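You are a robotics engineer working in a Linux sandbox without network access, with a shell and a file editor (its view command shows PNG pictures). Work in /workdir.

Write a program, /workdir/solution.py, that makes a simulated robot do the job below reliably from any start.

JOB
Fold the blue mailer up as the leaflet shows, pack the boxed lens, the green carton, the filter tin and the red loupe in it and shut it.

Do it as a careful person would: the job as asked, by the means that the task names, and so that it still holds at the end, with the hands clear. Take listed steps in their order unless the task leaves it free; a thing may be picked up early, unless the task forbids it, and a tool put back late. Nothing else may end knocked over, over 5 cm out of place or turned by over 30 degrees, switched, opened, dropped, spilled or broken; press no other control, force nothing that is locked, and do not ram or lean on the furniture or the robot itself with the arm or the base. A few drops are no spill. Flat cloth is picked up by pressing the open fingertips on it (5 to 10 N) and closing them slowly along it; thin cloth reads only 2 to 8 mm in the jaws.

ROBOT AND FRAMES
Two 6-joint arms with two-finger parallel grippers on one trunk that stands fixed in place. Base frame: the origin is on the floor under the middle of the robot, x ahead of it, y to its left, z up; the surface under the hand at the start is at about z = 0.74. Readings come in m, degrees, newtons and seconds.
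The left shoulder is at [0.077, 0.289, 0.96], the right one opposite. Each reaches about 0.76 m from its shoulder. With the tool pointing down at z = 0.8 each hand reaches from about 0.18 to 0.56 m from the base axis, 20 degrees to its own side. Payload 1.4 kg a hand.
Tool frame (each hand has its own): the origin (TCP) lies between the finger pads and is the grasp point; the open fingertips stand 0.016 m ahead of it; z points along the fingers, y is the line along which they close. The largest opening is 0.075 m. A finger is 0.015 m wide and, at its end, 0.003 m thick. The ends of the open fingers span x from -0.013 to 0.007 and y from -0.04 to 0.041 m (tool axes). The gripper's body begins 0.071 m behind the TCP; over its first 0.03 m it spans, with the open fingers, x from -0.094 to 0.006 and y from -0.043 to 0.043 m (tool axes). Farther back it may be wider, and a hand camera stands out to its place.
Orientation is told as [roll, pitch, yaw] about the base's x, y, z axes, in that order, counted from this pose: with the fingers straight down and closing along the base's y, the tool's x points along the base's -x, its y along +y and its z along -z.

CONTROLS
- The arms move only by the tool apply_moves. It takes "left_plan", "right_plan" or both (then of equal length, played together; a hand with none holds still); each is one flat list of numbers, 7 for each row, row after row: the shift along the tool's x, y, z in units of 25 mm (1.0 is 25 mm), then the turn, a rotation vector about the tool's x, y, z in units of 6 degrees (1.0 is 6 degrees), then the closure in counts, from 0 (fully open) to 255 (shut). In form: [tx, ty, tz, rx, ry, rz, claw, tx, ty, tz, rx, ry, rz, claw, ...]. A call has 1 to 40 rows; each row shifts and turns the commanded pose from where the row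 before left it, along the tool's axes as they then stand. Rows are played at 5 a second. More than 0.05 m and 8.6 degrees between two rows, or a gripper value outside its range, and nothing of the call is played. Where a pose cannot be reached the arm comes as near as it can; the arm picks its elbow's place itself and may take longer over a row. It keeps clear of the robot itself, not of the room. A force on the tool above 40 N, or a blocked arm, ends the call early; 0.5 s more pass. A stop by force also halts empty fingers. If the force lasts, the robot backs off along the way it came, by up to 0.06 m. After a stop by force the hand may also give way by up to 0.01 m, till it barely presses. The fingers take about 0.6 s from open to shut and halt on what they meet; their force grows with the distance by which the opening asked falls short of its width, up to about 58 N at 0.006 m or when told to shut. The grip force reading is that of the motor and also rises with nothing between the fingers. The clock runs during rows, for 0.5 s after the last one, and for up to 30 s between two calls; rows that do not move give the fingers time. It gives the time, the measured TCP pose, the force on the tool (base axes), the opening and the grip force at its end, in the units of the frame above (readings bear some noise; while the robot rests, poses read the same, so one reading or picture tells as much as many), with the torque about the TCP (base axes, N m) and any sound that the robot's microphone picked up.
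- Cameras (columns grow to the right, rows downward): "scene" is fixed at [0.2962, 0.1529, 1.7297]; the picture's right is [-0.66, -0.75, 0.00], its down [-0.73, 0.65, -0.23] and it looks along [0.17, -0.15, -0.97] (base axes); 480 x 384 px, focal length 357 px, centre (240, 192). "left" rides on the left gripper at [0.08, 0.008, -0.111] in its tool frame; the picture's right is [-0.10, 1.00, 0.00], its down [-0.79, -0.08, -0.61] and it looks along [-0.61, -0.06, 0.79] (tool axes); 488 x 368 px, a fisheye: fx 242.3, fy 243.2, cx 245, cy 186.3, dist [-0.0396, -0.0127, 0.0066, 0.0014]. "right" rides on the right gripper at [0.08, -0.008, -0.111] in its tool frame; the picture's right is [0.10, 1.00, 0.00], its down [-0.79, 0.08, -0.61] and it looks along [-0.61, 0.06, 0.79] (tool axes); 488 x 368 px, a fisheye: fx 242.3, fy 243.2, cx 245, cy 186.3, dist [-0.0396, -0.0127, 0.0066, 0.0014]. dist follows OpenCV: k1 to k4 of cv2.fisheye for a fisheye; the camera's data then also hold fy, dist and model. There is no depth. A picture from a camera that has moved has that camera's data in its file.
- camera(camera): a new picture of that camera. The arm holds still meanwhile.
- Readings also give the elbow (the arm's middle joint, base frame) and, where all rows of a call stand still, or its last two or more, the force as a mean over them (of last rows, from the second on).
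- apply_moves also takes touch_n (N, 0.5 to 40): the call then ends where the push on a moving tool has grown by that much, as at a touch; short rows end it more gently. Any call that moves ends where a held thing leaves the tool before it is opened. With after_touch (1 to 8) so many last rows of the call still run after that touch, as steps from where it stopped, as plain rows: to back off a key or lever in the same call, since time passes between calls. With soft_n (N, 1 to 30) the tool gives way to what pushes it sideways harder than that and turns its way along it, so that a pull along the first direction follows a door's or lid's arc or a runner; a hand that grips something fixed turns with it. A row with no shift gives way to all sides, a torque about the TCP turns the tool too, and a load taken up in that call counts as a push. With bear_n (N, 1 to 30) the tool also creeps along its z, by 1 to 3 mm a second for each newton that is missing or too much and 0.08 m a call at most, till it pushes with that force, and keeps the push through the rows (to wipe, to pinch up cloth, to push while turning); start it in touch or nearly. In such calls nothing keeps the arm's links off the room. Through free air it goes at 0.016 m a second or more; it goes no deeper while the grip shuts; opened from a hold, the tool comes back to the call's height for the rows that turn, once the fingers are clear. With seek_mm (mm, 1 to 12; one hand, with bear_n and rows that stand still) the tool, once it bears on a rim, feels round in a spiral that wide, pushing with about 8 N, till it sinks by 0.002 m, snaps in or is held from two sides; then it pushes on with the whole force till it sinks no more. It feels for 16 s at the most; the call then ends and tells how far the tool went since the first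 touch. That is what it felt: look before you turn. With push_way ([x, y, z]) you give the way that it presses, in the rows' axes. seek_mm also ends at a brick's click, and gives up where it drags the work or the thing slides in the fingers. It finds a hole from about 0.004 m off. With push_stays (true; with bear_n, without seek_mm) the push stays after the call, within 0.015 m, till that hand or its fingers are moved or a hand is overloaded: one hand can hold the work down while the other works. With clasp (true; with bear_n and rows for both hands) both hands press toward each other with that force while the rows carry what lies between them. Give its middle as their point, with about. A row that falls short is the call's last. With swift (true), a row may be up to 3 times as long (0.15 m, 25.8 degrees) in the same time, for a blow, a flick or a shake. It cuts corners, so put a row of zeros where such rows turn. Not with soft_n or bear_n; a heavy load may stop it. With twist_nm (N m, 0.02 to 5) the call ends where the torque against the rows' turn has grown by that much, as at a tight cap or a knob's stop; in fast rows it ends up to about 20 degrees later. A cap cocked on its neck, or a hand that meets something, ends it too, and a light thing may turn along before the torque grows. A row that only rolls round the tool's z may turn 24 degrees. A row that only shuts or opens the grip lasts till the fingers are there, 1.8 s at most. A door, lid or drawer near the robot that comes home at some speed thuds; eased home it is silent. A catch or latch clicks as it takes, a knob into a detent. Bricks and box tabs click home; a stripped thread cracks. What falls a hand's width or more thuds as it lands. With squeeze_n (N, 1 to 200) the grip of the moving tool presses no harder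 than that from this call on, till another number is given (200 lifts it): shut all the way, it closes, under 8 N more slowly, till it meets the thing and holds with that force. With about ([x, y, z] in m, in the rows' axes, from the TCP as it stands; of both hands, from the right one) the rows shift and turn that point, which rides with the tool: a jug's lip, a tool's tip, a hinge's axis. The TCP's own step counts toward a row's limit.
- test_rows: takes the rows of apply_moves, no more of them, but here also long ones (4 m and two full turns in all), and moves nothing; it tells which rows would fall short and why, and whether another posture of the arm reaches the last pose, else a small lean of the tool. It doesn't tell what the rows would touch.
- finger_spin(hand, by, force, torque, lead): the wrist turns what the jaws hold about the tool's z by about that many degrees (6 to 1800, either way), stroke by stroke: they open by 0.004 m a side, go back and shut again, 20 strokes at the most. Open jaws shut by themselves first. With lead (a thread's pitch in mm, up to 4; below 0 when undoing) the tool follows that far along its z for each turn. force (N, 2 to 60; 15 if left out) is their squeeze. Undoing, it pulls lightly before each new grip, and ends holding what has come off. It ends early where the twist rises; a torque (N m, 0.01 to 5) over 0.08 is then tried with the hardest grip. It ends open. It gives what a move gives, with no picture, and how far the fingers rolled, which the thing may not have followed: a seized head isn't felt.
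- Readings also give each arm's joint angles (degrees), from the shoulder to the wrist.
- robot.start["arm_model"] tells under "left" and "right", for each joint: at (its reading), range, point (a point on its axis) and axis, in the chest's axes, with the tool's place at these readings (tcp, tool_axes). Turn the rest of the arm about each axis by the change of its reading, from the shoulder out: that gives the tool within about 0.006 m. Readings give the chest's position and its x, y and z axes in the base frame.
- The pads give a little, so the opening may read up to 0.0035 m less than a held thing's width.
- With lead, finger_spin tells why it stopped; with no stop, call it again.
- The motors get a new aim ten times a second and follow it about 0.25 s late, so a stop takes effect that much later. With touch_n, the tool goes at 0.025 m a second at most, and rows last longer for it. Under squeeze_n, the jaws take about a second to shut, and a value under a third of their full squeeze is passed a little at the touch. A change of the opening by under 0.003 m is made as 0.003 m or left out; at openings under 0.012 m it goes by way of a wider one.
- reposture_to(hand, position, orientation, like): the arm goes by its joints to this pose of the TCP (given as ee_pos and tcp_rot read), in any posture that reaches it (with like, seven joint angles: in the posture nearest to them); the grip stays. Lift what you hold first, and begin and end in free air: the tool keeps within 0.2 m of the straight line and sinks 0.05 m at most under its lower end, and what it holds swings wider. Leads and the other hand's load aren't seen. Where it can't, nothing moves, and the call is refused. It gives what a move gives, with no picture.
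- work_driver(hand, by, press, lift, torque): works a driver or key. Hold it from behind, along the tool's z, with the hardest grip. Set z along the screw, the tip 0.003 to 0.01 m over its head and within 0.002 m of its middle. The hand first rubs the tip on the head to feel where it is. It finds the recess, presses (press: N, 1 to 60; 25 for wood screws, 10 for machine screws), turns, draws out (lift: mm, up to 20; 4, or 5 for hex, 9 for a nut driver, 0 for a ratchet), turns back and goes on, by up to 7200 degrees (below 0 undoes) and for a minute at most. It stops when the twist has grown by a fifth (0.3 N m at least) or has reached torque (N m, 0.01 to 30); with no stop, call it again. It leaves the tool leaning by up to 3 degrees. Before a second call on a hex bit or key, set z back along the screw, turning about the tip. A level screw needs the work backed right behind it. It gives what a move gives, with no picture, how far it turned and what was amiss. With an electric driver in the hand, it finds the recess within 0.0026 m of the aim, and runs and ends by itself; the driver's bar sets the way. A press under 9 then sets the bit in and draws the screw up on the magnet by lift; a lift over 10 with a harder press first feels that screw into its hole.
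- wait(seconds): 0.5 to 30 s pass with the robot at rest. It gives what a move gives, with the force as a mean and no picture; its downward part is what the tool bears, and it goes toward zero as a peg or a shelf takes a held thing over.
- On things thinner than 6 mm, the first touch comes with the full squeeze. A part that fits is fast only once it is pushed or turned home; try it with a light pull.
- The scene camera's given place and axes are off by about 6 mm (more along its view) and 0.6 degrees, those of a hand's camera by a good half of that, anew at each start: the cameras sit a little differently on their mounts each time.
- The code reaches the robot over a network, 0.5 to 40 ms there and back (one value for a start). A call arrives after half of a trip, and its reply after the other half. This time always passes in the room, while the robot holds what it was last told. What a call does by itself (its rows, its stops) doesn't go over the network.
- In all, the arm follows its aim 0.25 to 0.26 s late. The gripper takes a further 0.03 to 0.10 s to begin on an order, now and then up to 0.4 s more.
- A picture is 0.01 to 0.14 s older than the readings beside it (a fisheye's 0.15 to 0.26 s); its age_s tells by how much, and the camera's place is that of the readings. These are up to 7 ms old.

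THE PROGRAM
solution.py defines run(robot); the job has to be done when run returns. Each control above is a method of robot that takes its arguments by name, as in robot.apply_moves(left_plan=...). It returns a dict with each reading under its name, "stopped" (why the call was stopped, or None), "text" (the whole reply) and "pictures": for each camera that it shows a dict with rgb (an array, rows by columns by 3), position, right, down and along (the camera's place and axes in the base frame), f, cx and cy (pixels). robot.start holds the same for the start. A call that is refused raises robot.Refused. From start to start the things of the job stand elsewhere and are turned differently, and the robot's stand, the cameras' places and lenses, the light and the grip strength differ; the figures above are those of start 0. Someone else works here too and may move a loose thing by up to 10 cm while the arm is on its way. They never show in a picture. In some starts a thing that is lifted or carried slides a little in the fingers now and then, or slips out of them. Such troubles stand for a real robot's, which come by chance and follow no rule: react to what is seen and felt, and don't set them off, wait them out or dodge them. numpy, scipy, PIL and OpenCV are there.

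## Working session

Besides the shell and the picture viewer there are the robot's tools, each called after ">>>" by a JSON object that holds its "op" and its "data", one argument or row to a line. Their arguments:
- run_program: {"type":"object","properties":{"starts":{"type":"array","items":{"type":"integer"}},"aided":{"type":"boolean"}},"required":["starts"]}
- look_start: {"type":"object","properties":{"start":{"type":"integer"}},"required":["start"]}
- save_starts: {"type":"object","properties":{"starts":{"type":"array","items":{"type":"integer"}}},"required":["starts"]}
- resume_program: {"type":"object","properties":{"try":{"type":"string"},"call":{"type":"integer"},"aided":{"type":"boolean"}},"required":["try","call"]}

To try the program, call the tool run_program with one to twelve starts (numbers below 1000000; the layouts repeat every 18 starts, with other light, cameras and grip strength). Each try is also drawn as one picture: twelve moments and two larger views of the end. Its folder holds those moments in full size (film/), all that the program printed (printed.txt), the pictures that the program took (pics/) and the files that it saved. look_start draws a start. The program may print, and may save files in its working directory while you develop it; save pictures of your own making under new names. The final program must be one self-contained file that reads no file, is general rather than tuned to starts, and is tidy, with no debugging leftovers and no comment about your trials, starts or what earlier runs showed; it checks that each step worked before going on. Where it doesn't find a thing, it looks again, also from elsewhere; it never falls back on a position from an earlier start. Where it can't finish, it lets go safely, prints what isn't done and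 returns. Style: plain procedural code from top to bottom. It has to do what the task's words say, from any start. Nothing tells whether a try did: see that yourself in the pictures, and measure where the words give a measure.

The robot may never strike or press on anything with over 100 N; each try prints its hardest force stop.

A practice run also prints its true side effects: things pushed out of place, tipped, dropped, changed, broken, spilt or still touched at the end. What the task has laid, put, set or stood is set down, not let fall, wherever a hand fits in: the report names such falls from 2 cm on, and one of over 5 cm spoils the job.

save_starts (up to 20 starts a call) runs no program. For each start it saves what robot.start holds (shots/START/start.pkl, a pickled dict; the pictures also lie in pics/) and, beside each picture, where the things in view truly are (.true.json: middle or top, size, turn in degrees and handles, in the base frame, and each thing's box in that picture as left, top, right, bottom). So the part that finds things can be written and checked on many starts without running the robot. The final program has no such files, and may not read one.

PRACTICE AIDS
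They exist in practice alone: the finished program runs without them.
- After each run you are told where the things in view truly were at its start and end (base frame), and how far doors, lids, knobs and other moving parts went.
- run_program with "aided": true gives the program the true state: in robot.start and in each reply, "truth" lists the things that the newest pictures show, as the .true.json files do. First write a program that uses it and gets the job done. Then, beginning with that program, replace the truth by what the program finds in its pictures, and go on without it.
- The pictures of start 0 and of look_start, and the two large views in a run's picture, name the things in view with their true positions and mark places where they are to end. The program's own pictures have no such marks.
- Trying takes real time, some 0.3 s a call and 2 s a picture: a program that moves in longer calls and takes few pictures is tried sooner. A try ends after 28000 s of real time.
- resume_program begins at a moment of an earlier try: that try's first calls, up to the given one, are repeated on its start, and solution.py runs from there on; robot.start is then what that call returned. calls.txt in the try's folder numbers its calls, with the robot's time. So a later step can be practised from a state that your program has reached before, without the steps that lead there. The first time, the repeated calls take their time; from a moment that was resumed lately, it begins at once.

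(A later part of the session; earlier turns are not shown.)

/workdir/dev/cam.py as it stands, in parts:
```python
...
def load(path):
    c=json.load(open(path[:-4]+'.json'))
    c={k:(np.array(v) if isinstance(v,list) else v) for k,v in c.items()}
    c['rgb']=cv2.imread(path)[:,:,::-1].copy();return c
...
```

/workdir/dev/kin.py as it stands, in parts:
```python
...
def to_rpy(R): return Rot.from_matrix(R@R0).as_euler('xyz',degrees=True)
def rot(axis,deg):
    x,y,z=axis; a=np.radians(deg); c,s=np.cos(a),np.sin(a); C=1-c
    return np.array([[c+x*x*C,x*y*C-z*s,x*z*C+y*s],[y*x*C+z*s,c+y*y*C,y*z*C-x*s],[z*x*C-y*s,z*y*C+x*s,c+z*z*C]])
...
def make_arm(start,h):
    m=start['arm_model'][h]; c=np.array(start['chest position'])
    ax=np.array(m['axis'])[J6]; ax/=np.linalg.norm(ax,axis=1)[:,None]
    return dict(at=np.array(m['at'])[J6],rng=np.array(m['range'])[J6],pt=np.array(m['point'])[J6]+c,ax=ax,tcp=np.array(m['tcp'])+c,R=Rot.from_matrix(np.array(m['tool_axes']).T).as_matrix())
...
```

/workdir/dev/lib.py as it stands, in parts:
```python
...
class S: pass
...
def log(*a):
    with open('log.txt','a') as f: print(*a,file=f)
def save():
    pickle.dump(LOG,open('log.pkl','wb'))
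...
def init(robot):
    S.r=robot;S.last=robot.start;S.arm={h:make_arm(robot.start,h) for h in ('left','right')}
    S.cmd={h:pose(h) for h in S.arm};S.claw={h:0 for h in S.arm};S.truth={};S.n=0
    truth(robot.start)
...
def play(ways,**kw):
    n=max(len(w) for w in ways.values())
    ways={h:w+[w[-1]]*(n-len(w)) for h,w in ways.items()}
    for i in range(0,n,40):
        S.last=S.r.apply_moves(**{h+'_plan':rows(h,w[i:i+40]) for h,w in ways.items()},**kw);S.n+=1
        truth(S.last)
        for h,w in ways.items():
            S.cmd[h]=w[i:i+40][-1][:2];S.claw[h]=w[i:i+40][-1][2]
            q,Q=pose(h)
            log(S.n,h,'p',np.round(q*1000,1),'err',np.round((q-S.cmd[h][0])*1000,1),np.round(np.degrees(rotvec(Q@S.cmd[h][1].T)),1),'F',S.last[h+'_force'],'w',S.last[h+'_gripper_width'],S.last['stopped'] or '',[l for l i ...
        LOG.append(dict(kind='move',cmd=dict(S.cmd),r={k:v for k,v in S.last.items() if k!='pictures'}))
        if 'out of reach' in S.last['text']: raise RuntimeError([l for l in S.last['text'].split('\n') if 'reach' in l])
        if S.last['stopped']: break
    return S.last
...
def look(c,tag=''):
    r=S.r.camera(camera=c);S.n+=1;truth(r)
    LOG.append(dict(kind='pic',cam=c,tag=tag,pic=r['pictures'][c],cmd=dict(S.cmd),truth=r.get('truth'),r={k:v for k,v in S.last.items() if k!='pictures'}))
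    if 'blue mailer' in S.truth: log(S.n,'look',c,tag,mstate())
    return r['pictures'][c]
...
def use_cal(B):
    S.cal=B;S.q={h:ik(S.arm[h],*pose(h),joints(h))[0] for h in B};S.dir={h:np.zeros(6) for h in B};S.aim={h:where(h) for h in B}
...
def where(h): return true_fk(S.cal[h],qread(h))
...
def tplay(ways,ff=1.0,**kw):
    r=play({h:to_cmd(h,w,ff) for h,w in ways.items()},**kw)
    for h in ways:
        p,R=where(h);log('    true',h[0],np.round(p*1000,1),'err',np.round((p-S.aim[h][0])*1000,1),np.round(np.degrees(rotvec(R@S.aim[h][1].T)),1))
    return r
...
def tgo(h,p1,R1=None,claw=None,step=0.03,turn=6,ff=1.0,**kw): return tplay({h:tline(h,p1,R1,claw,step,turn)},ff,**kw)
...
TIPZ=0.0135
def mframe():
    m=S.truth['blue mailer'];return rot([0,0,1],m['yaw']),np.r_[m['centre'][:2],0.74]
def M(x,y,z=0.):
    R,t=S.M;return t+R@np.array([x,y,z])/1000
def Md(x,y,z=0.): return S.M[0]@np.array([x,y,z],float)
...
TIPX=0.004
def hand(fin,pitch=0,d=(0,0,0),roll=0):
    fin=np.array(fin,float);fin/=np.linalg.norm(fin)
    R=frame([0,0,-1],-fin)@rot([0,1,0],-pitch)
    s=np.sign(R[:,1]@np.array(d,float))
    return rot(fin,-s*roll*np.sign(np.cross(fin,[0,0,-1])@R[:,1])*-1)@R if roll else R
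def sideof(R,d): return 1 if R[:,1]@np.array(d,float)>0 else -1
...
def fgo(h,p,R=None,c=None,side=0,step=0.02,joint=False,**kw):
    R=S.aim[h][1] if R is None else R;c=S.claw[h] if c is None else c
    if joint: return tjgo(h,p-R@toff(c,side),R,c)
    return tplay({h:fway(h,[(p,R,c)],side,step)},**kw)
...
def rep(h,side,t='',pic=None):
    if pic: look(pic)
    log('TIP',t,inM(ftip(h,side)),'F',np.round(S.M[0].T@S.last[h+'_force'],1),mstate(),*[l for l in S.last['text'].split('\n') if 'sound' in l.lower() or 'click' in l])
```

```bash
cd /workdir; cat > /tmp/t.py <<'E'
import sys;sys.path.insert(0,'/workdir/dev')
from lib import *
st=pickle.load(open('shots/7/start.pkl','rb'))
for h in ('left','right'):
    A=make_arm(st,h);print(h,A['at'],'\n',A['rng'].T)
    print('pts tool',((A['pt']-A['tcp'])@A['R']*1000).round(0));print('ax tool',(A['ax']@A['R']).round(2));print(A['pt'].round(3))
E
python3 /tmp/t.py; cat dev/geo.py; ls view runs/003_start9/pics | head -70
```

```text
left [41.04 11.16 84.07 84.48 90.47 40.94] 
 [[-148.  -88.    2.  -88.    2. -118.]
 [ 173.  118.  175.   88.  178.  118.]]
pts tool [[ 201.  210.   95.]
 [ 185.  197.   55.]
 [ 144.  164. -204.]
 [ -44.    0. -240.]
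 [ -74.  -26. -166.]
 [ -44.    0. -131.]]
ax tool [[ 0.01 -0.    1.  ]
 [-0.66  0.76  0.01]
 [-0.66  0.76  0.01]
 [-0.66  0.76  0.01]
 [-0.76 -0.66 -0.  ]
 [-0.   -0.   -1.  ]]
[[0.06  0.3   0.919]
 [0.075 0.287 0.96 ]
 [0.114 0.253 1.219]
 [0.302 0.09  1.256]
 [0.332 0.063 1.183]
 [0.302 0.09  1.147]]
right [11.34 19.15 88.41 72.12 89.47 11.31] 
 [[-148.  -88.    2.  -88.    2. -118.]
 [ 173.  118.  175.   88.  178.  118.]]
pts tool [[ 308.  -72.   31.]
 [ 289.  -68.  -10.]
 [ 203.  -48. -258.]
 [ -44.    1. -240.]
 [ -83.    8. -166.]
 [ -44.    0. -131.]]
ax tool [[-0.    0.01 -1.  ]
 [ 0.2   0.98  0.01]
 [ 0.2   0.98  0.01]
 [ 0.2   0.98  0.01]
 [ 0.98 -0.2   0.  ]
 [-0.   -0.    1.  ]]
[[ 0.06  -0.3    0.919]
 [ 0.08  -0.296  0.96 ]
 [ 0.164 -0.279  1.209]
 [ 0.411 -0.229  1.193]
 [ 0.45  -0.222  1.119]
 [ 0.412 -0.229  1.083]]
import json,numpy as np,pickle
for s in range(18):
    T={}
    for c in ['scene','left','right']:
        for t in json.load(open(f'shots/{s}/pics/000_{c}.true.json'))['things']: T[t['name']]=t
    m=T['blue mailer']; i=T.get('blue mailer inside')
    d=pickle.load(open(f'shots/{s}/start.pkl','rb'))
    print(s,m['centre'],m['size'],m['yaw'],i and i['size'], 'L',d['left_ee_pos'],'R',d['right_ee_pos'], 'cam',d['pictures']['scene']['position'],d['pictures']['scene']['f'])
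    print('    ',[(n[:6],T[n]['centre'],T[n]['size'],T[n]['yaw']) for n in ['boxed lens','green carton','filter tin','red loupe'] if n in T])
    if s in (0,1,3,15,11):
        c=np.array(m['centre']);a=np.radians(m['yaw']);R=np.array([[np.cos(a),np.sin(a),0],[-np.sin(a),np.cos(a),0],[0,0,1]])
        for n,t in T.items():
            if 'pivot' in t: print('      ',n[12:],'c',np.round(R@(t['centre']-c)*1000),'piv',np.round(R@(t['pivot']-c)*1000),'ax',np.round(R@t['axis'],2),t['now'],t['shut_open'],[np.round(R@(h-c)*1000) for h in t.get('handles',[])])
            elif n not in ['boxed lens','green carton','filter tin','red loupe','blue mailer']: print('   ',t)
runs/003_start9/pics:
000_left.json
000_left.png
000_right.json
000_right.png
000_scene.json
000_scene.png
005_right.json
005_right.png
006_scene.json
006_scene.png
008_right.json
008_right.png
014_right.json
014_right.png
015_scene.json
015_scene.png
017_right.json
017_right.png
018_scene.json
018_scene.png
022_scene.json
022_scene.png

view:
a.png
b.png
c.png
ref.png
```

View /workdir/view/b.png

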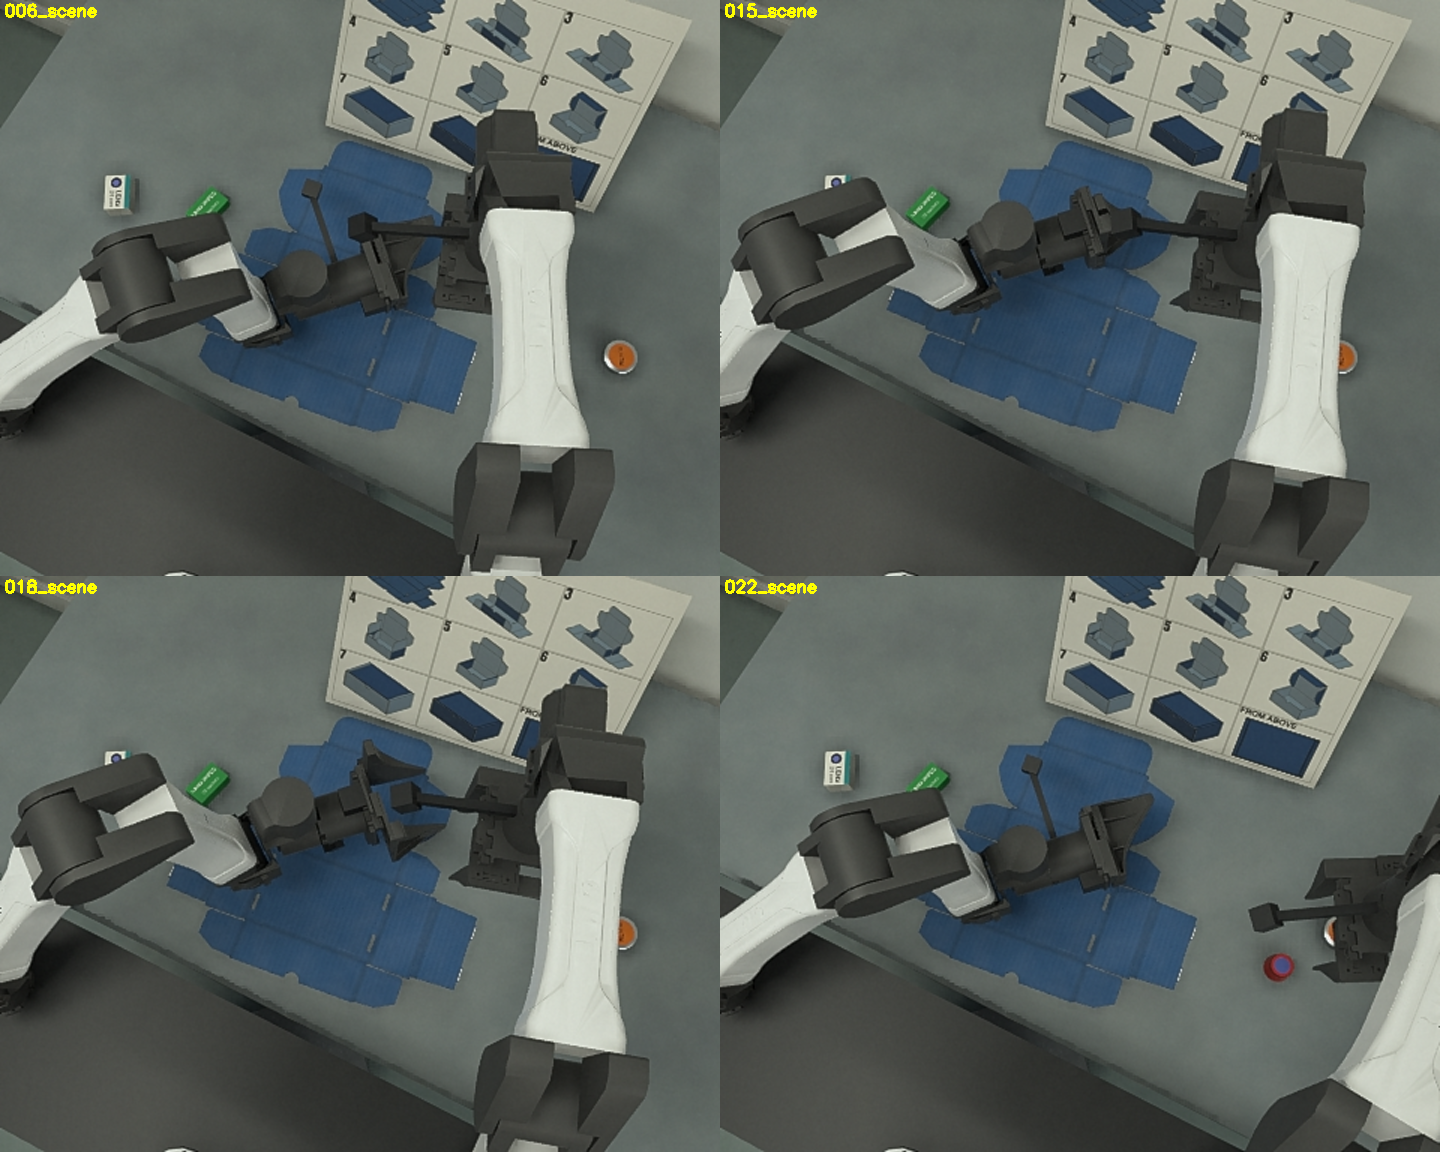

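```bash
cd /workdir; cat > solution.py <<'E'
import sys;sys.path.insert(0,'/workdir/dev')
from lib import *
def run(robot):
  init(robot);use_cal(pickle.load(open('/workdir/dev/B7.pkl','rb')));S.M=mframe()
  try:
    h='right';R=hand(Md(0,1),0,Md(-1,0),3);si=sideof(R,Md(-1,0));y=0
    fgo(h,M(145,y,50),R,0,si,joint=True);look(h)
    fgo(h,M(145,y,-20),side=si,step=0.008);rep(h,si,'down');rep(h,-si,'outer')
    t,_=S.aim[h];tplay({h:[(t,R,255)]*8},squeeze_n=5);rep(h,si,'squeezed',h);log(S.last[h+'_gripper_width'],S.last[h+'_grip_force'])
    w=S.last[h+'_gripper_width'];piv=t+R@[TIPX,si*w/2,TIPZ]
    for a in (10,20,30,40,50):
        R=hand(Md(0,1),0,Md(1,0),a);tgo(h,piv-R@[TIPX,si*w/2,TIPZ],R,step=0.004,turn=3);rep(h,si,a,h if a==30 else None);log('TIP w',S.last[h+'_gripper_width'],S.last[h+'_grip_force'])
    t,_=S.aim[h];tplay({h:[(t,R,0)]*4},squeeze_n=200);rep(h,si,'open')
    tgo(h,t+[0,0,0.07]);R=hand(Md(0,1),0,Md(-1,0),35);c=120;sd=sideof(R,Md(1,0))
    fgo(h,M(235,y,50),R,c,sd,joint=True);rep(h,sd,'rest',h)
    fgo('left',M(-50,0,50),hand(Md(0,1),0,Md(1,0),10),0,joint=True)
    fgo('left',M(-50,0,-28),step=0.008)
    fgo(h,M(235,y,0),side=sd,step=0.008)
    for x,z,a in [(200,0,35),(185,10,30),(172,25,25),(160,40,20),(145,55,15),(125,68,10),(100,75,5),(80,75,0),(60,70,0)]:
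        fgo(h,M(x,y,z),hand(Md(0,1),0,Md(-1,0),a),side=sd,step=0.004);rep(h,sd,(x,z),h if z in (25,68,70) else None)
    tgo(h,S.aim[h][0]+[0,0,0.08]);rep(h,sd,'off',h)
  finally: save()
E
```

```text
(no output)
```

>>> {"op": "run_program", "data": {
  "starts": [7],
  "aided": true
}}

```text
start 7: the program ran to its end; ended at 49 s after 32 calls; force stops 0; side effects: mailer is still touched; mailer left side is still touched; picture: runs/016_start7/film.png
truly, at the start (base frame, m): blue mailer middle [0.346, -0.045, 0.741], turned -90.0 degrees; boxed lens middle [0.488, 0.225, 0.753], turned 117.0 degrees; blue mailer inside top [0.35, -0.045, 0.743], turned -90.0 degrees; green carton middle [0.392, 0.282, 0.751], turned 154.0 degrees; filter tin middle [0.4, -0.363, 0.75], turned -111.0 degrees; red loupe middle [0.481, -0.302, 0.754], turned 150.0 degrees; blue mailer right inner wall middle [0.345, -0.232, 0.741], turned to 0.0 degrees (shut 90.0, open 0.0); blue mailer right wall top middle [0.345, -0.2, 0.741], turned to 0.0 degrees (shut 90.0, open 0.0); blue mailer right outer wall middle [0.346, -0.168, 0.741], turned to -0.0 degrees (shut 90.0, open 0.0); blue mailer right back ear middle [0.432, -0.162, 0.741], turned to 0.0 degrees (shut 90.0, open 0.0); blue mailer right front ear middle [0.259, -0.161, 0.741], turned to -0.0 degrees (shut 90.0, open 0.0); blue mailer right lid wing middle [0.521, -0.149, 0.741], turned to 0.0 degrees (shut 90.0, open 0.0); blue mailer left front ear middle [0.26, 0.071, 0.741], turned to -0.0 degrees (shut 90.0, open 0.0); blue mailer left outer wall middle [0.347, 0.077, 0.741], turned to -0.0 degrees (shut 90.0, open 0.0); blue mailer left wall top middle [0.347, 0.11, 0.741], turned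 to 0.0 degrees (shut 90.0, open 0.0); blue mailer back wall middle [0.434, -0.046, 0.741], turned to -0.0 degrees (shut 90.0, open 0.0)
truly, at the end (base frame, m): blue mailer middle [0.346, -0.049, 0.742], turned -90.0 degrees; boxed lens middle [0.488, 0.225, 0.753], turned 117.0 degrees; blue mailer inside top [0.35, -0.049, 0.743], turned -90.0 degrees; green carton middle [0.392, 0.282, 0.751], turned 154.0 degrees; filter tin middle [0.4, -0.363, 0.75], turned -111.0 degrees; red loupe middle [0.481, -0.302, 0.754], turned 150.0 degrees; blue mailer left outer wall middle [0.346, 0.074, 0.741], turned to 0.0 degrees (shut 90.0, open 0.0); blue mailer left wall top middle [0.346, 0.106, 0.741], turned to 0.0 degrees (shut 90.0, open 0.0); blue mailer left back ear middle [0.433, 0.067, 0.742], turned to 0.0 degrees (shut 90.0, open 0.0); blue mailer back wall middle [0.434, -0.049, 0.742], turned to 0.0 degrees (shut 90.0, open 0.0); blue mailer left front ear middle [0.259, 0.068, 0.742], turned to 0.0 degrees (shut 90.0, open 0.0); blue mailer front wall middle [0.258, -0.048, 0.742], turned to 0.0 degrees (shut 90.0, open 0.0); blue mailer left inner wall middle [0.346, 0.138, 0.742], turned to 0.0 degrees (shut 90.0, open 0.0); blue mailer left lid wing middle [0.522, 0.054, 0.742], turned to 0.0 degrees (shut 90.0, open 0.0); blue mailer lid middle [0.52, -0.049, 0.742], turned to -0.0 degrees (shut 90.0, open 0.0); blue mailer right outer wall middle [0.345, -0.171, 0.742], turned to -0.0 degrees (shut 90.0, open 0.0)
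truly, parts that move: blue mailer right inner wall turns from 90 (shut) to 0 (open) degrees: 0 at the start, 0 to 73.3 on the way, 38.2 at the end; blue mailer right wall top turns from 90 (shut) to 0 (open) degrees: 0 at the start, -0.3 to 14.7 on the way, -0.3 at the end; blue mailer right outer wall turns from 90 (shut) to 0 (open) degrees: -0 at the start, -0 to -0 on the way, -0 at the end; blue mailer right back ear turns from 90 (shut) to 0 (open) degrees: 0 at the start, 0 to 0 on the way, 0 at the end; blue mailer right front ear turns from 90 (shut) to 0 (open) degrees: -0 at the start, -0 to -0 on the way, 0 at the end; blue mailer right lid wing turns from 90 (shut) to 0 (open) degrees: 0 at the start, 0 to 0 on the way, 0 at the end; blue mailer left front ear turns from 90 (shut) to 0 (open) degrees: -0 at the start, -0 to -0 on the way, 0 at the end; blue mailer left outer wall turns from 90 (shut) to 0 (open) degrees: -0 at the start, -0 to -0 on the way, 0 at the end
```

```bash
cd /workdir; grep TIP runs/016_start7/log.txt | cut -c1-200
```

```text
TIP down [145.8  -1.6   1.6] F [-0.7 -1.9 20.7] M [0.346, -0.045, 0.741] yaw -90.0 tilt 0 
TIP outer [220.5  -1.1  -1.7] F [-0.7 -1.9 20.7] M [0.346, -0.045, 0.741] yaw -90.0 tilt 0 
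TIP squeezed [147.5  -1.6   0.9] F [ 0.5 -1.3 21.1] M [0.346, -0.046, 0.742] yaw -90.0 tilt 0 
TIP 10 [149.4  -0.3   2.1] F [-1.1 -0.8 13.6] M [0.346, -0.046, 0.742] yaw -90.0 tilt 0 
TIP w 0.049 0.2
TIP 20 [153.6   0.7   2.6] F [-1.6 -1.5 10.6] M [0.346, -0.048, 0.742] yaw -90.0 tilt 0 
TIP w 0.0277 0.1
TIP 30 [169.5   4.    5.3] F [-0.3  0.4  0.2] M [0.346, -0.05, 0.742] yaw -90.0 tilt 0 
TIP w 0.0 28.7
TIP 40 [171.5   2.3   4.7] F [-0.  -0.5  2.3] M [0.346, -0.05, 0.742] yaw -90.0 tilt 0 
TIP w 0.0 28.6
TIP 50 [168.9   0.6   7.8] F [ 0.8 -1.1  0.6] M [0.346, -0.05, 0.742] yaw -90.0 tilt 0 
TIP w 0.0 28.8
TIP open [164.1   0.3   3.6] F [1.  0.3 6.4] M [0.346, -0.05, 0.742] yaw -90.0 tilt 0 
TIP rest [235.3  -0.2  48.7] F [ 0.5  1.1 -1.3] M [0.346, -0.049, 0.742] yaw -90.0 tilt 0 
TIP (200, 0) [216.1   3.8   1.8] F [7.9 0.5 6. ] M [0.346, -0.049, 0.742] yaw -90.0 tilt 0 
TIP (185, 10) [215.3   3.6   2.7] F [8.4 0.2 0. ] M [0.346, -0.049, 0.742] yaw -90.0 tilt 0 
TIP (172, 25) [212.2   4.4  19.4] F [9.5 1.7 0.9] M [0.346, -0.049, 0.741] yaw -90.0 tilt 0 riw=8 rwt=8
TIP (160, 40) [200.7   4.8  40.3] F [9.6 0.9 4.3] M [0.346, -0.049, 0.741] yaw -90.0 tilt 0 riw=26 rwt=15
TIP (145, 55) [156.    3.9  60.1] F [ 0.1 -0.7  0.4] M [0.346, -0.049, 0.742] yaw -90.0 tilt 0 riw=73 rwt=3
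TIP (125, 68) [125.6  -0.2  68.9] F [ 0.6 -0.2  0.3] M [0.346, -0.049, 0.742] yaw -90.0 tilt 0 riw=38
TIP (100, 75) [100.2  -1.6  73.2] F [ 0.2 -0.   0.1] M [0.346, -0.049, 0.742] yaw -90.0 tilt 0 riw=38
TIP (80, 75) [81.  -1.1 74.5] F [ 0.   0.7 -0.1] M [0.346, -0.049, 0.742] yaw -90.0 tilt 0 riw=38
TIP (60, 70) [63.   0.2 70.7] F [ 0.8 -0.8  0.6] M [0.346, -0.049, 0.742] yaw -90.0 tilt 0 riw=38
TIP off [ 62.6  -0.7 150.1] F [ 0.2  0.4 -1.5] M [0.346, -0.049, 0.742] yaw -90.0 tilt 0 riw=38
```

```bash
cd /workdir; cat > solution.py <<'E'
import sys;sys.path.insert(0,'/workdir/dev')
from lib import *
def run(robot):
  init(robot);use_cal(pickle.load(open('/workdir/dev/B7.pkl','rb')));S.M=mframe()
  try:
    h='right';y=0;R=hand(Md(0,1),0,Md(-1,0),15);c=255;sd=sideof(R,Md(1,0))
    fgo('left',M(-60,0,50),hand(Md(0,1),0,Md(1,0),15),0,joint=True)
    fgo('left',M(-60,0,-28),step=0.008)
    fgo(h,M(230,y,50),R,c,sd,joint=True);rep(h,sd,'rest',h)
    fgo(h,M(228,y,-3),side=sd,step=0.008)
    for x,z,a in [(190,-2,15),(188,6,15),(186,14,15),(183,22,15),(179,30,15),(172,38,15),(160,42,15),(145,42,15),(130,35,10),(120,25,5),(112,15,0),(110,8,0),(110,-5,0),(110,-15,0)]:
        fgo(h,M(x,y,z),hand(Md(0,1),0,Md(-1,0),a),side=sd,step=0.004);rep(h,sd,(x,z),h if z in (22,35,-15) else None)
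    tgo(h,S.aim[h][0]+[0,0,0.1]);rep(h,sd,'off',h)
  finally: save()
E
```

```text
(no output)
```

>>> {"op": "run_program", "data": {
  "starts": [7],
  "aided": true
}}

```text
start 7: the program ran to its end; ended at 28 s after 24 calls; force stops 0; side effects: mailer left side is still touched; picture: runs/017_start7/film.png
truly, at the start (base frame, m): blue mailer middle [0.346, -0.045, 0.741], turned -90.0 degrees; boxed lens middle [0.488, 0.225, 0.753], turned 117.0 degrees; blue mailer inside top [0.35, -0.045, 0.743], turned -90.0 degrees; green carton middle [0.392, 0.282, 0.751], turned 154.0 degrees; filter tin middle [0.4, -0.363, 0.75], turned -111.0 degrees; red loupe middle [0.481, -0.302, 0.754], turned 150.0 degrees; blue mailer right inner wall middle [0.345, -0.232, 0.741], turned to 0.0 degrees (shut 90.0, open 0.0); blue mailer right wall top middle [0.345, -0.2, 0.741], turned to 0.0 degrees (shut 90.0, open 0.0); blue mailer right outer wall middle [0.346, -0.168, 0.741], turned to -0.0 degrees (shut 90.0, open 0.0); blue mailer right back ear middle [0.432, -0.162, 0.741], turned to 0.0 degrees (shut 90.0, open 0.0); blue mailer right front ear middle [0.259, -0.161, 0.741], turned to -0.0 degrees (shut 90.0, open 0.0); blue mailer right lid wing middle [0.521, -0.149, 0.741], turned to 0.0 degrees (shut 90.0, open 0.0); blue mailer left front ear middle [0.26, 0.071, 0.741], turned to -0.0 degrees (shut 90.0, open 0.0); blue mailer left outer wall middle [0.347, 0.077, 0.741], turned to -0.0 degrees (shut 90.0, open 0.0); blue mailer left wall top middle [0.347, 0.11, 0.741], turned to 0.0 degrees (shut 90.0, open 0.0); blue mailer back wall middle [0.434, -0.046, 0.741], turned to -0.0 degrees (shut 90.0, open 0.0)
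truly, at the end (base frame, m): blue mailer middle [0.346, -0.045, 0.742], turned -90.0 degrees; boxed lens middle [0.488, 0.225, 0.753], turned 117.0 degrees; blue mailer inside top [0.35, -0.045, 0.743], turned -90.0 degrees; green carton middle [0.392, 0.282, 0.751], turned 154.0 degrees; filter tin middle [0.4, -0.363, 0.75], turned -111.0 degrees; red loupe middle [0.481, -0.302, 0.754], turned 150.0 degrees; blue mailer left outer wall middle [0.347, 0.077, 0.741], turned to -0.0 degrees (shut 90.0, open 0.0); blue mailer left wall top middle [0.347, 0.109, 0.741], turned to 0.0 degrees (shut 90.0, open 0.0); blue mailer right outer wall middle [0.346, -0.168, 0.742], turned to -0.0 degrees (shut 90.0, open 0.0); blue mailer left back ear middle [0.433, 0.07, 0.742], turned to 0.0 degrees (shut 90.0, open 0.0); blue mailer left front ear middle [0.26, 0.071, 0.742], turned to 0.0 degrees (shut 90.0, open 0.0); blue mailer right wall top middle [0.346, -0.2, 0.742], turned to -0.0 degrees (shut 90.0, open 0.0); blue mailer back wall middle [0.434, -0.046, 0.742], turned to 0.0 degrees (shut 90.0, open 0.0); blue mailer front wall middle [0.258, -0.045, 0.742], turned to 0.0 degrees (shut 90.0, open 0.0); blue mailer left inner wall middle [0.347, 0.141, 0.742], turned to 0.0 degrees (shut 90.0, open 0.0); blue mailer right inner wall middle [0.345, -0.232, 0.743], turned to 2.8 degrees (shut 90.0, open 0.0)
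truly, parts that move: blue mailer right inner wall turns from 90 (shut) to 0 (open) degrees: 0 at the start, 0 to 12.1 on the way, 2.8 at the end; blue mailer right wall top turns from 90 (shut) to 0 (open) degrees: 0 at the start, -0.9 to 12.1 on the way, -0 at the end; blue mailer right outer wall turns from 90 (shut) to 0 (open) degrees: -0 at the start, -0 to 1.5 on the way, -0 at the end; blue mailer right back ear turns from 90 (shut) to 0 (open) degrees: 0 at the start, 0 to 0 on the way, 0 at the end; blue mailer right front ear turns from 90 (shut) to 0 (open) degrees: -0 at the start, -0 to -0 on the way, 0 at the end; blue mailer right lid wing turns from 90 (shut) to 0 (open) degrees: 0 at the start, 0 to 0 on the way, 0 at the end; blue mailer left front ear turns from 90 (shut) to 0 (open) degrees: -0 at the start, -0 to -0 on the way, 0 at the end; blue mailer left outer wall turns from 90 (shut) to 0 (open) degrees: -0 at the start, -0 to -0 on the way, -0 at the end
```

```bash
cd /workdir; grep TIP runs/017_start7/log.txt | cut -c1-200
```

```text
TIP rest [227.9  -0.4  49.1] F [-0.5 -0.5  0.7] M [0.346, -0.045, 0.742] yaw -90.0 tilt 0 
TIP (190, -2) [214.3   0.9   1. ] F [ 7.5 -0.2  6.3] M [0.346, -0.045, 0.742] yaw -90.0 tilt 0 
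TIP (188, 6) [214.1   0.7   1.9] F [ 7.5  0.7 -0.6] M [0.346, -0.045, 0.742] yaw -90.0 tilt 0 
TIP (186, 14) [213.8   0.9  10.3] F [ 5.3  0.8 -0.8] M [0.346, -0.045, 0.742] yaw -90.0 tilt 0 riw=2 row=1 rwt=3
TIP (183, 22) [212.    1.2  18.2] F [ 6.9  0.6 -1.3] M [0.346, -0.045, 0.741] yaw -90.0 tilt 0 riw=6 row=2 rwt=6
TIP (179, 30) [208.3   1.3  27. ] F [ 8.5 -0.1  1.4] M [0.346, -0.045, 0.741] yaw -90.0 tilt 0 riw=12 rwt=12
TIP (172, 38) [178.9  -1.6  40. ] F [-0.7 -1.3 -0.1] M [0.346, -0.045, 0.742] yaw -90.0 tilt 0 riw=3 rwt=-1
TIP (160, 42) [161.6  -2.1  42.3] F [ 0.2  1.3 -0.4] M [0.346, -0.045, 0.742] yaw -90.0 tilt 0 riw=3 rwt=-1
TIP (145, 42) [145.8   0.1  41.3] F [-0.1 -0.4  0.8] M [0.346, -0.045, 0.742] yaw -90.0 tilt 0 riw=3 rwt=-1
TIP (130, 35) [131.   -1.6  34.4] F [-0.3 -1.  -0.9] M [0.346, -0.045, 0.742] yaw -90.0 tilt 0 riw=3 rwt=-1
TIP (120, 25) [120.6  -1.7  24.2] F [ 0.4 -0.7 -0.5] M [0.346, -0.045, 0.742] yaw -90.0 tilt 0 riw=3 rwt=-1
TIP (112, 15) [112.1  -1.1  15.3] F [0.3 0.3 0.1] M [0.346, -0.045, 0.742] yaw -90.0 tilt 0 riw=3 rwt=-1
TIP (110, 8) [109.8   0.3   7.7] F [ 0.9 -0.8  0.5] M [0.346, -0.045, 0.742] yaw -90.0 tilt 0 riw=3 rwt=-1
TIP (110, -5) [109.4   0.4   2.2] F [0.1 0.1 8.1] M [0.346, -0.045, 0.741] yaw -90.0 tilt 0 riw=3
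TIP (110, -15) [108.9   0.7   1.6] F [ 1.5  1.2 13.3] M [0.346, -0.045, 0.741] yaw -90.0 tilt 0 riw=3
TIP off [110.9  -1.   86. ] F [ 1.4 -0.4 -0.7] M [0.346, -0.045, 0.742] yaw -90.0 tilt 0 riw=3
```

```bash
cd /workdir; cat > solution.py <<'E'
import sys;sys.path.insert(0,'/workdir/dev')
from lib import *
def run(robot):
  init(robot);use_cal(pickle.load(open('/workdir/dev/B7.pkl','rb')));S.M=mframe()
  try:
   for h,o,s in (('right','left',1),('left','right',-1)):
    if s==1: y=0;R=hand(Md(0,1),0,Md(-s,0),4);c=0
    else: y=48;R=hand(Md(-0.6,1),10,Md(-s,0),-2);c=0
    sd=sideof(R,Md(s,0))
    fgo(o,M(-60*s,0,50),hand(Md(0,1),0,Md(s,0),15),0,joint=True)
    fgo(o,M(-60*s,0,-28),step=0.008)
    fgo(h,M(230*s,y,50),R,c,sd,joint=True);rep(h,sd,'rest',h)
    fgo(h,M(228*s,y,-5),side=sd,step=0.008)
    for x,z in [(202,-4),(202,8),(202,16),(202,24),(200,32),(198,40),(195,48),(190,56),(184,64),(176,72)]:
        fgo(h,M(x*s,y,z),side=sd,step=0.004);rep(h,sd,(x,z),h if z in (32,) else None)
    fgo(h,M(230*s,y,90),side=sd);rep(h,sd,'off',h)
    tgo(o,S.aim[o][0]+[0,0,0.1]);fgo(o,M(-200*s,0,120),hand(Md(0,1)),joint=True)
  finally: save()
E
```

```text
(no output)
```

>>> {"op": "run_program", "data": {
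  "starts": [7],
  "aided": true
}}

```text
start 7: the program ran to its end; ended at 49 s after 40 calls; force stops 0; side effects: none; picture: runs/018_start7/film.png
truly, at the start (base frame, m): blue mailer middle [0.346, -0.045, 0.741], turned -90.0 degrees; boxed lens middle [0.488, 0.225, 0.753], turned 117.0 degrees; blue mailer inside top [0.35, -0.045, 0.743], turned -90.0 degrees; green carton middle [0.392, 0.282, 0.751], turned 154.0 degrees; filter tin middle [0.4, -0.363, 0.75], turned -111.0 degrees; red loupe middle [0.481, -0.302, 0.754], turned 150.0 degrees; blue mailer right inner wall middle [0.345, -0.232, 0.741], turned to 0.0 degrees (shut 90.0, open 0.0); blue mailer right wall top middle [0.345, -0.2, 0.741], turned to 0.0 degrees (shut 90.0, open 0.0); blue mailer right outer wall middle [0.346, -0.168, 0.741], turned to -0.0 degrees (shut 90.0, open 0.0); blue mailer right back ear middle [0.432, -0.162, 0.741], turned to 0.0 degrees (shut 90.0, open 0.0); blue mailer right front ear middle [0.259, -0.161, 0.741], turned to -0.0 degrees (shut 90.0, open 0.0); blue mailer right lid wing middle [0.521, -0.149, 0.741], turned to 0.0 degrees (shut 90.0, open 0.0); blue mailer left front ear middle [0.26, 0.071, 0.741], turned to -0.0 degrees (shut 90.0, open 0.0); blue mailer left outer wall middle [0.347, 0.077, 0.741], turned to -0.0 degrees (shut 90.0, open 0.0); blue mailer left wall top middle [0.347, 0.11, 0.741], turned to 0.0 degrees (shut 90.0, open 0.0); blue mailer back wall middle [0.434, -0.046, 0.741], turned to -0.0 degrees (shut 90.0, open 0.0)
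truly, at the end (base frame, m): blue mailer middle [0.346, -0.045, 0.742], turned -90.0 degrees; boxed lens middle [0.488, 0.225, 0.753], turned 117.0 degrees; blue mailer inside top [0.35, -0.045, 0.743], turned -90.0 degrees; green carton middle [0.392, 0.282, 0.751], turned 154.0 degrees; filter tin middle [0.4, -0.363, 0.75], turned -111.0 degrees; red loupe middle [0.481, -0.302, 0.754], turned 150.0 degrees; blue mailer left inner wall middle [0.347, 0.142, 0.742], turned to -0.0 degrees (shut 90.0, open 0.0); blue mailer left wall top middle [0.347, 0.11, 0.741], turned to 0.0 degrees (shut 90.0, open 0.0); blue mailer left back ear middle [0.434, 0.07, 0.742], turned to 0.6 degrees (shut 90.0, open 0.0); blue mailer right inner wall middle [0.345, -0.232, 0.742], turned to 0.6 degrees (shut 90.0, open 0.0); blue mailer right wall top middle [0.345, -0.2, 0.742], turned to 0.4 degrees (shut 90.0, open 0.0); blue mailer left outer wall middle [0.347, 0.077, 0.742], turned to -0.0 degrees (shut 90.0, open 0.0); blue mailer right outer wall middle [0.346, -0.168, 0.741], turned to 0.0 degrees (shut 90.0, open 0.0); blue mailer left lid wing middle [0.523, 0.057, 0.742], turned to 1.4 degrees (shut 90.0, open 0.0); blue mailer right back ear middle [0.432, -0.162, 0.742], turned to 0.1 degrees (shut 90.0, open 0.0); blue mailer right front ear middle [0.259, -0.161, 0.742], turned to 0.1 degrees (shut 90.0, open 0.0)
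truly, parts that move: blue mailer right inner wall turns from 90 (shut) to 0 (open) degrees: 0 at the start, 0 to 9.8 on the way, 0.6 at the end; blue mailer right wall top turns from 90 (shut) to 0 (open) degrees: 0 at the start, 0 to 10.7 on the way, 0.4 at the end; blue mailer right outer wall turns from 90 (shut) to 0 (open) degrees: -0 at the start, -0 to 13.1 on the way, 0 at the end; blue mailer right back ear turns from 90 (shut) to 0 (open) degrees: 0 at the start, 0 to 0.1 on the way, 0.1 at the end; blue mailer right front ear turns from 90 (shut) to 0 (open) degrees: -0 at the start, -0 to 0.1 on the way, 0.1 at the end; blue mailer right lid wing turns from 90 (shut) to 0 (open) degrees: 0 at the start, 0 to 0 on the way, 0 at the end; blue mailer left front ear turns from 90 (shut) to 0 (open) degrees: -0 at the start, -0 to 1.7 on the way, 1.4 at the end; blue mailer left outer wall turns from 90 (shut) to 0 (open) degrees: -0 at the start, -0 to 1.8 on the way, -0 at the end
```

```bash
cd /workdir; grep TIP runs/018_start7/log.txt | cut -c1-200
```

```text
TIP rest [227.8  -0.4  48.4] F [-1.1  0.2  0.5] M [0.346, -0.045, 0.742] yaw -90.0 tilt 0 
TIP (202, -4) [213.2  -1.2   0.3] F [4.3 0.7 4.8] M [0.346, -0.045, 0.741] yaw -90.0 tilt 0 
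TIP (202, 8) [212.9  -1.    8.9] F [ 2.3  1.5 -1.3] M [0.346, -0.045, 0.742] yaw -90.0 tilt 0 riw=1 row=3 rwt=1
TIP (202, 16) [212.7  -1.1  16. ] F [ 2.   0.4 -0.5] M [0.346, -0.045, 0.742] yaw -90.0 tilt 0 riw=2 row=4 rwt=2
TIP (202, 24) [211.9  -0.9  24.8] F [ 2.1  0.8 -1.8] M [0.346, -0.045, 0.743] yaw -90.0 tilt 1 lbe=1 lfe=1 low=1 riw=3 row=6 rwt=3
TIP (200, 32) [209.9  -0.7  32.8] F [ 2.1  0.2 -0.6] M [0.346, -0.045, 0.743] yaw -90.0 tilt 1 lbe=1 lfe=1 low=1 riw=5 row=8 rwt=5
TIP (198, 40) [208.2  -0.7  40.4] F [ 1.9  0.8 -0.6] M [0.346, -0.045, 0.744] yaw -90.0 tilt 1 lbe=1 lfe=1 low=1 riw=6 row=9 rwt=6
TIP (195, 48) [205.5  -0.7  48.8] F [ 2.7 -0.6 -1.2] M [0.346, -0.045, 0.744] yaw -90.0 tilt 2 lbe=2 lfe=2 low=2 riw=7 row=11 rwt=8
TIP (190, 56) [200.9  -1.   56.4] F [ 4.   0.5 -0.3] M [0.346, -0.045, 0.744] yaw -90.0 tilt 2 lbe=2 lfe=1 low=2 riw=10 row=13 rwt=11
TIP (184, 64) [185.6  -0.8  64. ] F [ 0.4 -0.1 -0.2] M [0.346, -0.045, 0.742] yaw -90.0 tilt 0 lbe=1 lfe=1 row=1
TIP (176, 72) [177.6  -1.8  71.6] F [ 0.2 -0.3 -0.4] M [0.346, -0.045, 0.742] yaw -90.0 tilt 0 lbe=1 lfe=1 row=1
TIP off [228.9  -2.4  89.4] F [ 0.   0.2 -0.6] M [0.346, -0.045, 0.742] yaw -90.0 tilt 0 lbe=1 lfe=1 row=1
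TIP rest [-230.3   47.4   51.1] F [-0.8 -1.   0. ] M [0.346, -0.045, 0.742] yaw -90.0 tilt 0 lbe=1 lfe=1
TIP (202, -4) [-224.9   45.     9.7] F [-6.4 -1.5  7.7] M [0.346, -0.045, 0.742] yaw -90.0 tilt 0 lbe=1 lfe=1
TIP (202, 8) [-208.7   42.9    9.2] F [-1.3 -1.8 -0.8] M [0.346, -0.045, 0.742] yaw -90.0 tilt 0 lbe=1 lfe=1
TIP (202, 16) [-208.2   42.9   14. ] F [ 0.4 -0.6 -0.9] M [0.346, -0.045, 0.742] yaw -90.0 tilt 0 lbe=5 lfe=1
TIP (202, 24) [-203.5   48.    23.9] F [ 0.8  0.1 -1.3] M [0.346, -0.045, 0.742] yaw -90.0 tilt 0 lfe=1
TIP (200, 32) [-202.9   48.    31.8] F [ 0.9 -0.8 -0.1] M [0.346, -0.045, 0.742] yaw -90.0 tilt 0 lfe=1
TIP (198, 40) [-200.4   47.3   39.8] F [ 0.4  0.1 -0.8] M [0.346, -0.045, 0.742] yaw -90.0 tilt 0 lfe=1
TIP (195, 48) [-198.    47.7   46.8] F [-0.1 -0.4 -0.4] M [0.346, -0.045, 0.742] yaw -90.0 tilt 0 lfe=1
TIP (190, 56) [-192.4   47.9   54.5] F [ 0.5  1.1 -0.7] M [0.346, -0.045, 0.742] yaw -90.0 tilt 0 lfe=1
TIP (184, 64) [-186.2   47.7   62.7] F [-0.5 -0.8 -0.4] M [0.346, -0.045, 0.742] yaw -90.0 tilt 0 lfe=1
TIP (176, 72) [-177.6   46.9   68.8] F [-0.9 -0.5  0.3] M [0.346, -0.045, 0.742] yaw -90.0 tilt 0 lfe=1
TIP off [-229.    47.3   88.8] F [ 0.4  0.9 -1.2] M [0.346, -0.045, 0.742] yaw -90.0 tilt 0 lfe=1
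```

```bash
cd /workdir; cat > solution.py <<'E'
import sys;sys.path.insert(0,'/workdir/dev')
from lib import *
def run(robot):
  init(robot);use_cal(pickle.load(open('/workdir/dev/B7.pkl','rb')));S.M=mframe()
  try:
    fgo('left',np.array([0.3,0.3,0.9]),hand([1,0,0]),joint=True)
    h='right';look('scene')
    fgo(h,M(0,0,40),hand([1,0,0]),0,joint=True)
    fgo(h,M(0,0,-12),step=0.008);rep(h,0,'down',h)
    p=M(0,0,-12)
    for d,a in [((0,-0.03),0),((0.02,-0.03),0),((0.02,-0.03),20),((0.02,-0.03),40),((0.02,-0.04),60),((0.02,-0.04),90)]:
        fgo(h,p+[*d,0],hand(rot([0,0,1],a)@[1,0,0]),step=0.006);rep(h,0,(d,a));log('TIP',to_rpy(where(h)[1]))
    tgo(h,S.aim[h][0]+[0,0,0.1]);rep(h,0,'off',h)
  finally: save()
E
```

```text
(no output)
```

>>> {"op": "run_program", "data": {
  "starts": [7],
  "aided": true
}}

```text
start 7: the program ran to its end; ended at 17 s after 13 calls; force stops 0; side effects: none; picture: runs/019_start7/film.png
truly, at the start (base frame, m): blue mailer middle [0.346, -0.045, 0.741], turned -90.0 degrees; boxed lens middle [0.488, 0.225, 0.753], turned 117.0 degrees; blue mailer inside top [0.35, -0.045, 0.743], turned -90.0 degrees; green carton middle [0.392, 0.282, 0.751], turned 154.0 degrees; filter tin middle [0.4, -0.363, 0.75], turned -111.0 degrees; red loupe middle [0.481, -0.302, 0.754], turned 150.0 degrees; blue mailer right inner wall middle [0.345, -0.232, 0.741], turned to 0.0 degrees (shut 90.0, open 0.0); blue mailer right wall top middle [0.345, -0.2, 0.741], turned to 0.0 degrees (shut 90.0, open 0.0); blue mailer right outer wall middle [0.346, -0.168, 0.741], turned to -0.0 degrees (shut 90.0, open 0.0); blue mailer right back ear middle [0.432, -0.162, 0.741], turned to 0.0 degrees (shut 90.0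, open 0.0); blue mailer right front ear middle [0.259, -0.161, 0.741], turned to -0.0 degrees (shut 90.0, open 0.0); blue mailer right lid wing middle [0.521, -0.149, 0.741], turned to 0.0 degrees (shut 90.0, open 0.0); blue mailer left front ear middle [0.26, 0.071, 0.741], turned to -0.0 degrees (shut 90.0, open 0.0); blue mailer left outer wall middle [0.347, 0.077, 0.741], turned to -0.0 degrees (shut 90.0, open 0.0); blue mailer left wall top middle [0.347, 0.11, 0.741], turned to 0.0 degrees (shut 90.0, open 0.0); blue mailer back wall middle [0.434, -0.046, 0.741], turned to -0.0 degrees (shut 90.0, open 0.0)
truly, at the end (base frame, m): blue mailer middle [0.346, -0.045, 0.742], turned -90.0 degrees; boxed lens middle [0.488, 0.225, 0.753], turned 117.0 degrees; blue mailer inside top [0.35, -0.045, 0.743], turned -90.0 degrees; green carton middle [0.392, 0.282, 0.751], turned 154.0 degrees; filter tin middle [0.4, -0.363, 0.75], turned -111.0 degrees; red loupe middle [0.481, -0.302, 0.754], turned 150.0 degrees; blue mailer back wall middle [0.434, -0.046, 0.742], turned to -0.0 degrees (shut 90.0, open 0.0); blue mailer right outer wall middle [0.346, -0.168, 0.742], turned to 0.0 degrees (shut 90.0, open 0.0); blue mailer front wall middle [0.259, -0.045, 0.742], turned to 0.0 degrees (shut 90.0, open 0.0); blue mailer right back ear middle [0.432, -0.162, 0.742], turned to 0.0 degrees (shut 90.0, open 0.0); blue mailer right wall top middle [0.346, -0.2, 0.742], turned to -0.0 degrees (shut 90.0, open 0.0); blue mailer right front ear middle [0.259, -0.161, 0.742], turned to 0.0 degrees (shut 90.0, open 0.0); blue mailer right inner wall middle [0.345, -0.232, 0.742], turned to -0.0 degrees (shut 90.0, open 0.0); blue mailer left outer wall middle [0.347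, 0.077, 0.742], turned to 0.0 degrees (shut 90.0, open 0.0); blue mailer lid middle [0.521, -0.046, 0.742], turned to -0.0 degrees (shut 90.0, open 0.0); blue mailer left back ear middle [0.433, 0.07, 0.742], turned to 0.0 degrees (shut 90.0, open 0.0)
truly, parts that move: blue mailer right inner wall turns from 90 (shut) to 0 (open) degrees: 0 at the start, 0 to 0 on the way, -0 at the end; blue mailer right wall top turns from 90 (shut) to 0 (open) degrees: 0 at the start, 0 to 0 on the way, -0 at the end; blue mailer right outer wall turns from 90 (shut) to 0 (open) degrees: -0 at the start, -0 to -0 on the way, 0 at the end; blue mailer right back ear turns from 90 (shut) to 0 (open) degrees: 0 at the start, 0 to 0 on the way, 0 at the end; blue mailer right front ear turns from 90 (shut) to 0 (open) degrees: -0 at the start, -0 to -0 on the way, 0 at the end; blue mailer right lid wing turns from 90 (shut) to 0 (open) degrees: 0 at the start, 0 to 0 on the way, 0 at the end; blue mailer left front ear turns from 90 (shut) to 0 (open) degrees: -0 at the start, -0 to -0 on the way, 0 at the end; blue mailer left outer wall turns from 90 (shut) to 0 (open) degrees: -0 at the start, -0 to -0 on the way, 0 at the end
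```

```bash
cd /workdir; grep TIP runs/019_start7/log.txt | cut -c1-200
```

```text
TIP down [-0.3 -0.8  1.9] F [ 1.2 -0.9  9.2] M [0.346, -0.045, 0.741] yaw -90.0 tilt 0 
TIP ((0, -0.03), 0) [3.8 1.3 5.9] F [-5.6 -0.4  6.7] M [0.346, -0.045, 0.741] yaw -90.0 tilt 0 
TIP [ 4.742 -0.587 -0.2  ]
TIP ((0.02, -0.03), 0) [10.   6.2  5. ] F [-2.  -3.6  6.2] M [0.346, -0.045, 0.741] yaw -90.0 tilt 0 
TIP [ 3.771  2.681 -0.328]
TIP ((0.02, -0.03), 20) [17.6 -3.7  5. ] F [-1.7 -4.5  7.2] M [0.346, -0.045, 0.741] yaw -90.0 tilt 0 
TIP [ 3.607  4.025 19.361]
TIP ((0.02, -0.03), 40) [ 28.  -10.6   5.7] F [-1.  -5.5  7.6] M [0.346, -0.045, 0.741] yaw -90.0 tilt 0 
TIP [ 3.928  5.111 38.891]
TIP ((0.02, -0.04), 60) [ 41.4 -14.1   6.7] F [-0.3 -5.5  9. ] M [0.346, -0.045, 0.741] yaw -90.0 tilt 0 
TIP [ 5.169  4.545 58.748]
TIP ((0.02, -0.04), 90) [ 60.8 -12.9   7.6] F [ 0.7 -5.2 10.9] M [0.346, -0.045, 0.741] yaw -90.0 tilt 0 
TIP [ 6.193  5.138 88.244]
TIP off [40.  16.8 87.4] F [-0.6 -0.7  0. ] M [0.346, -0.045, 0.742] yaw -90.0 tilt 0 
```

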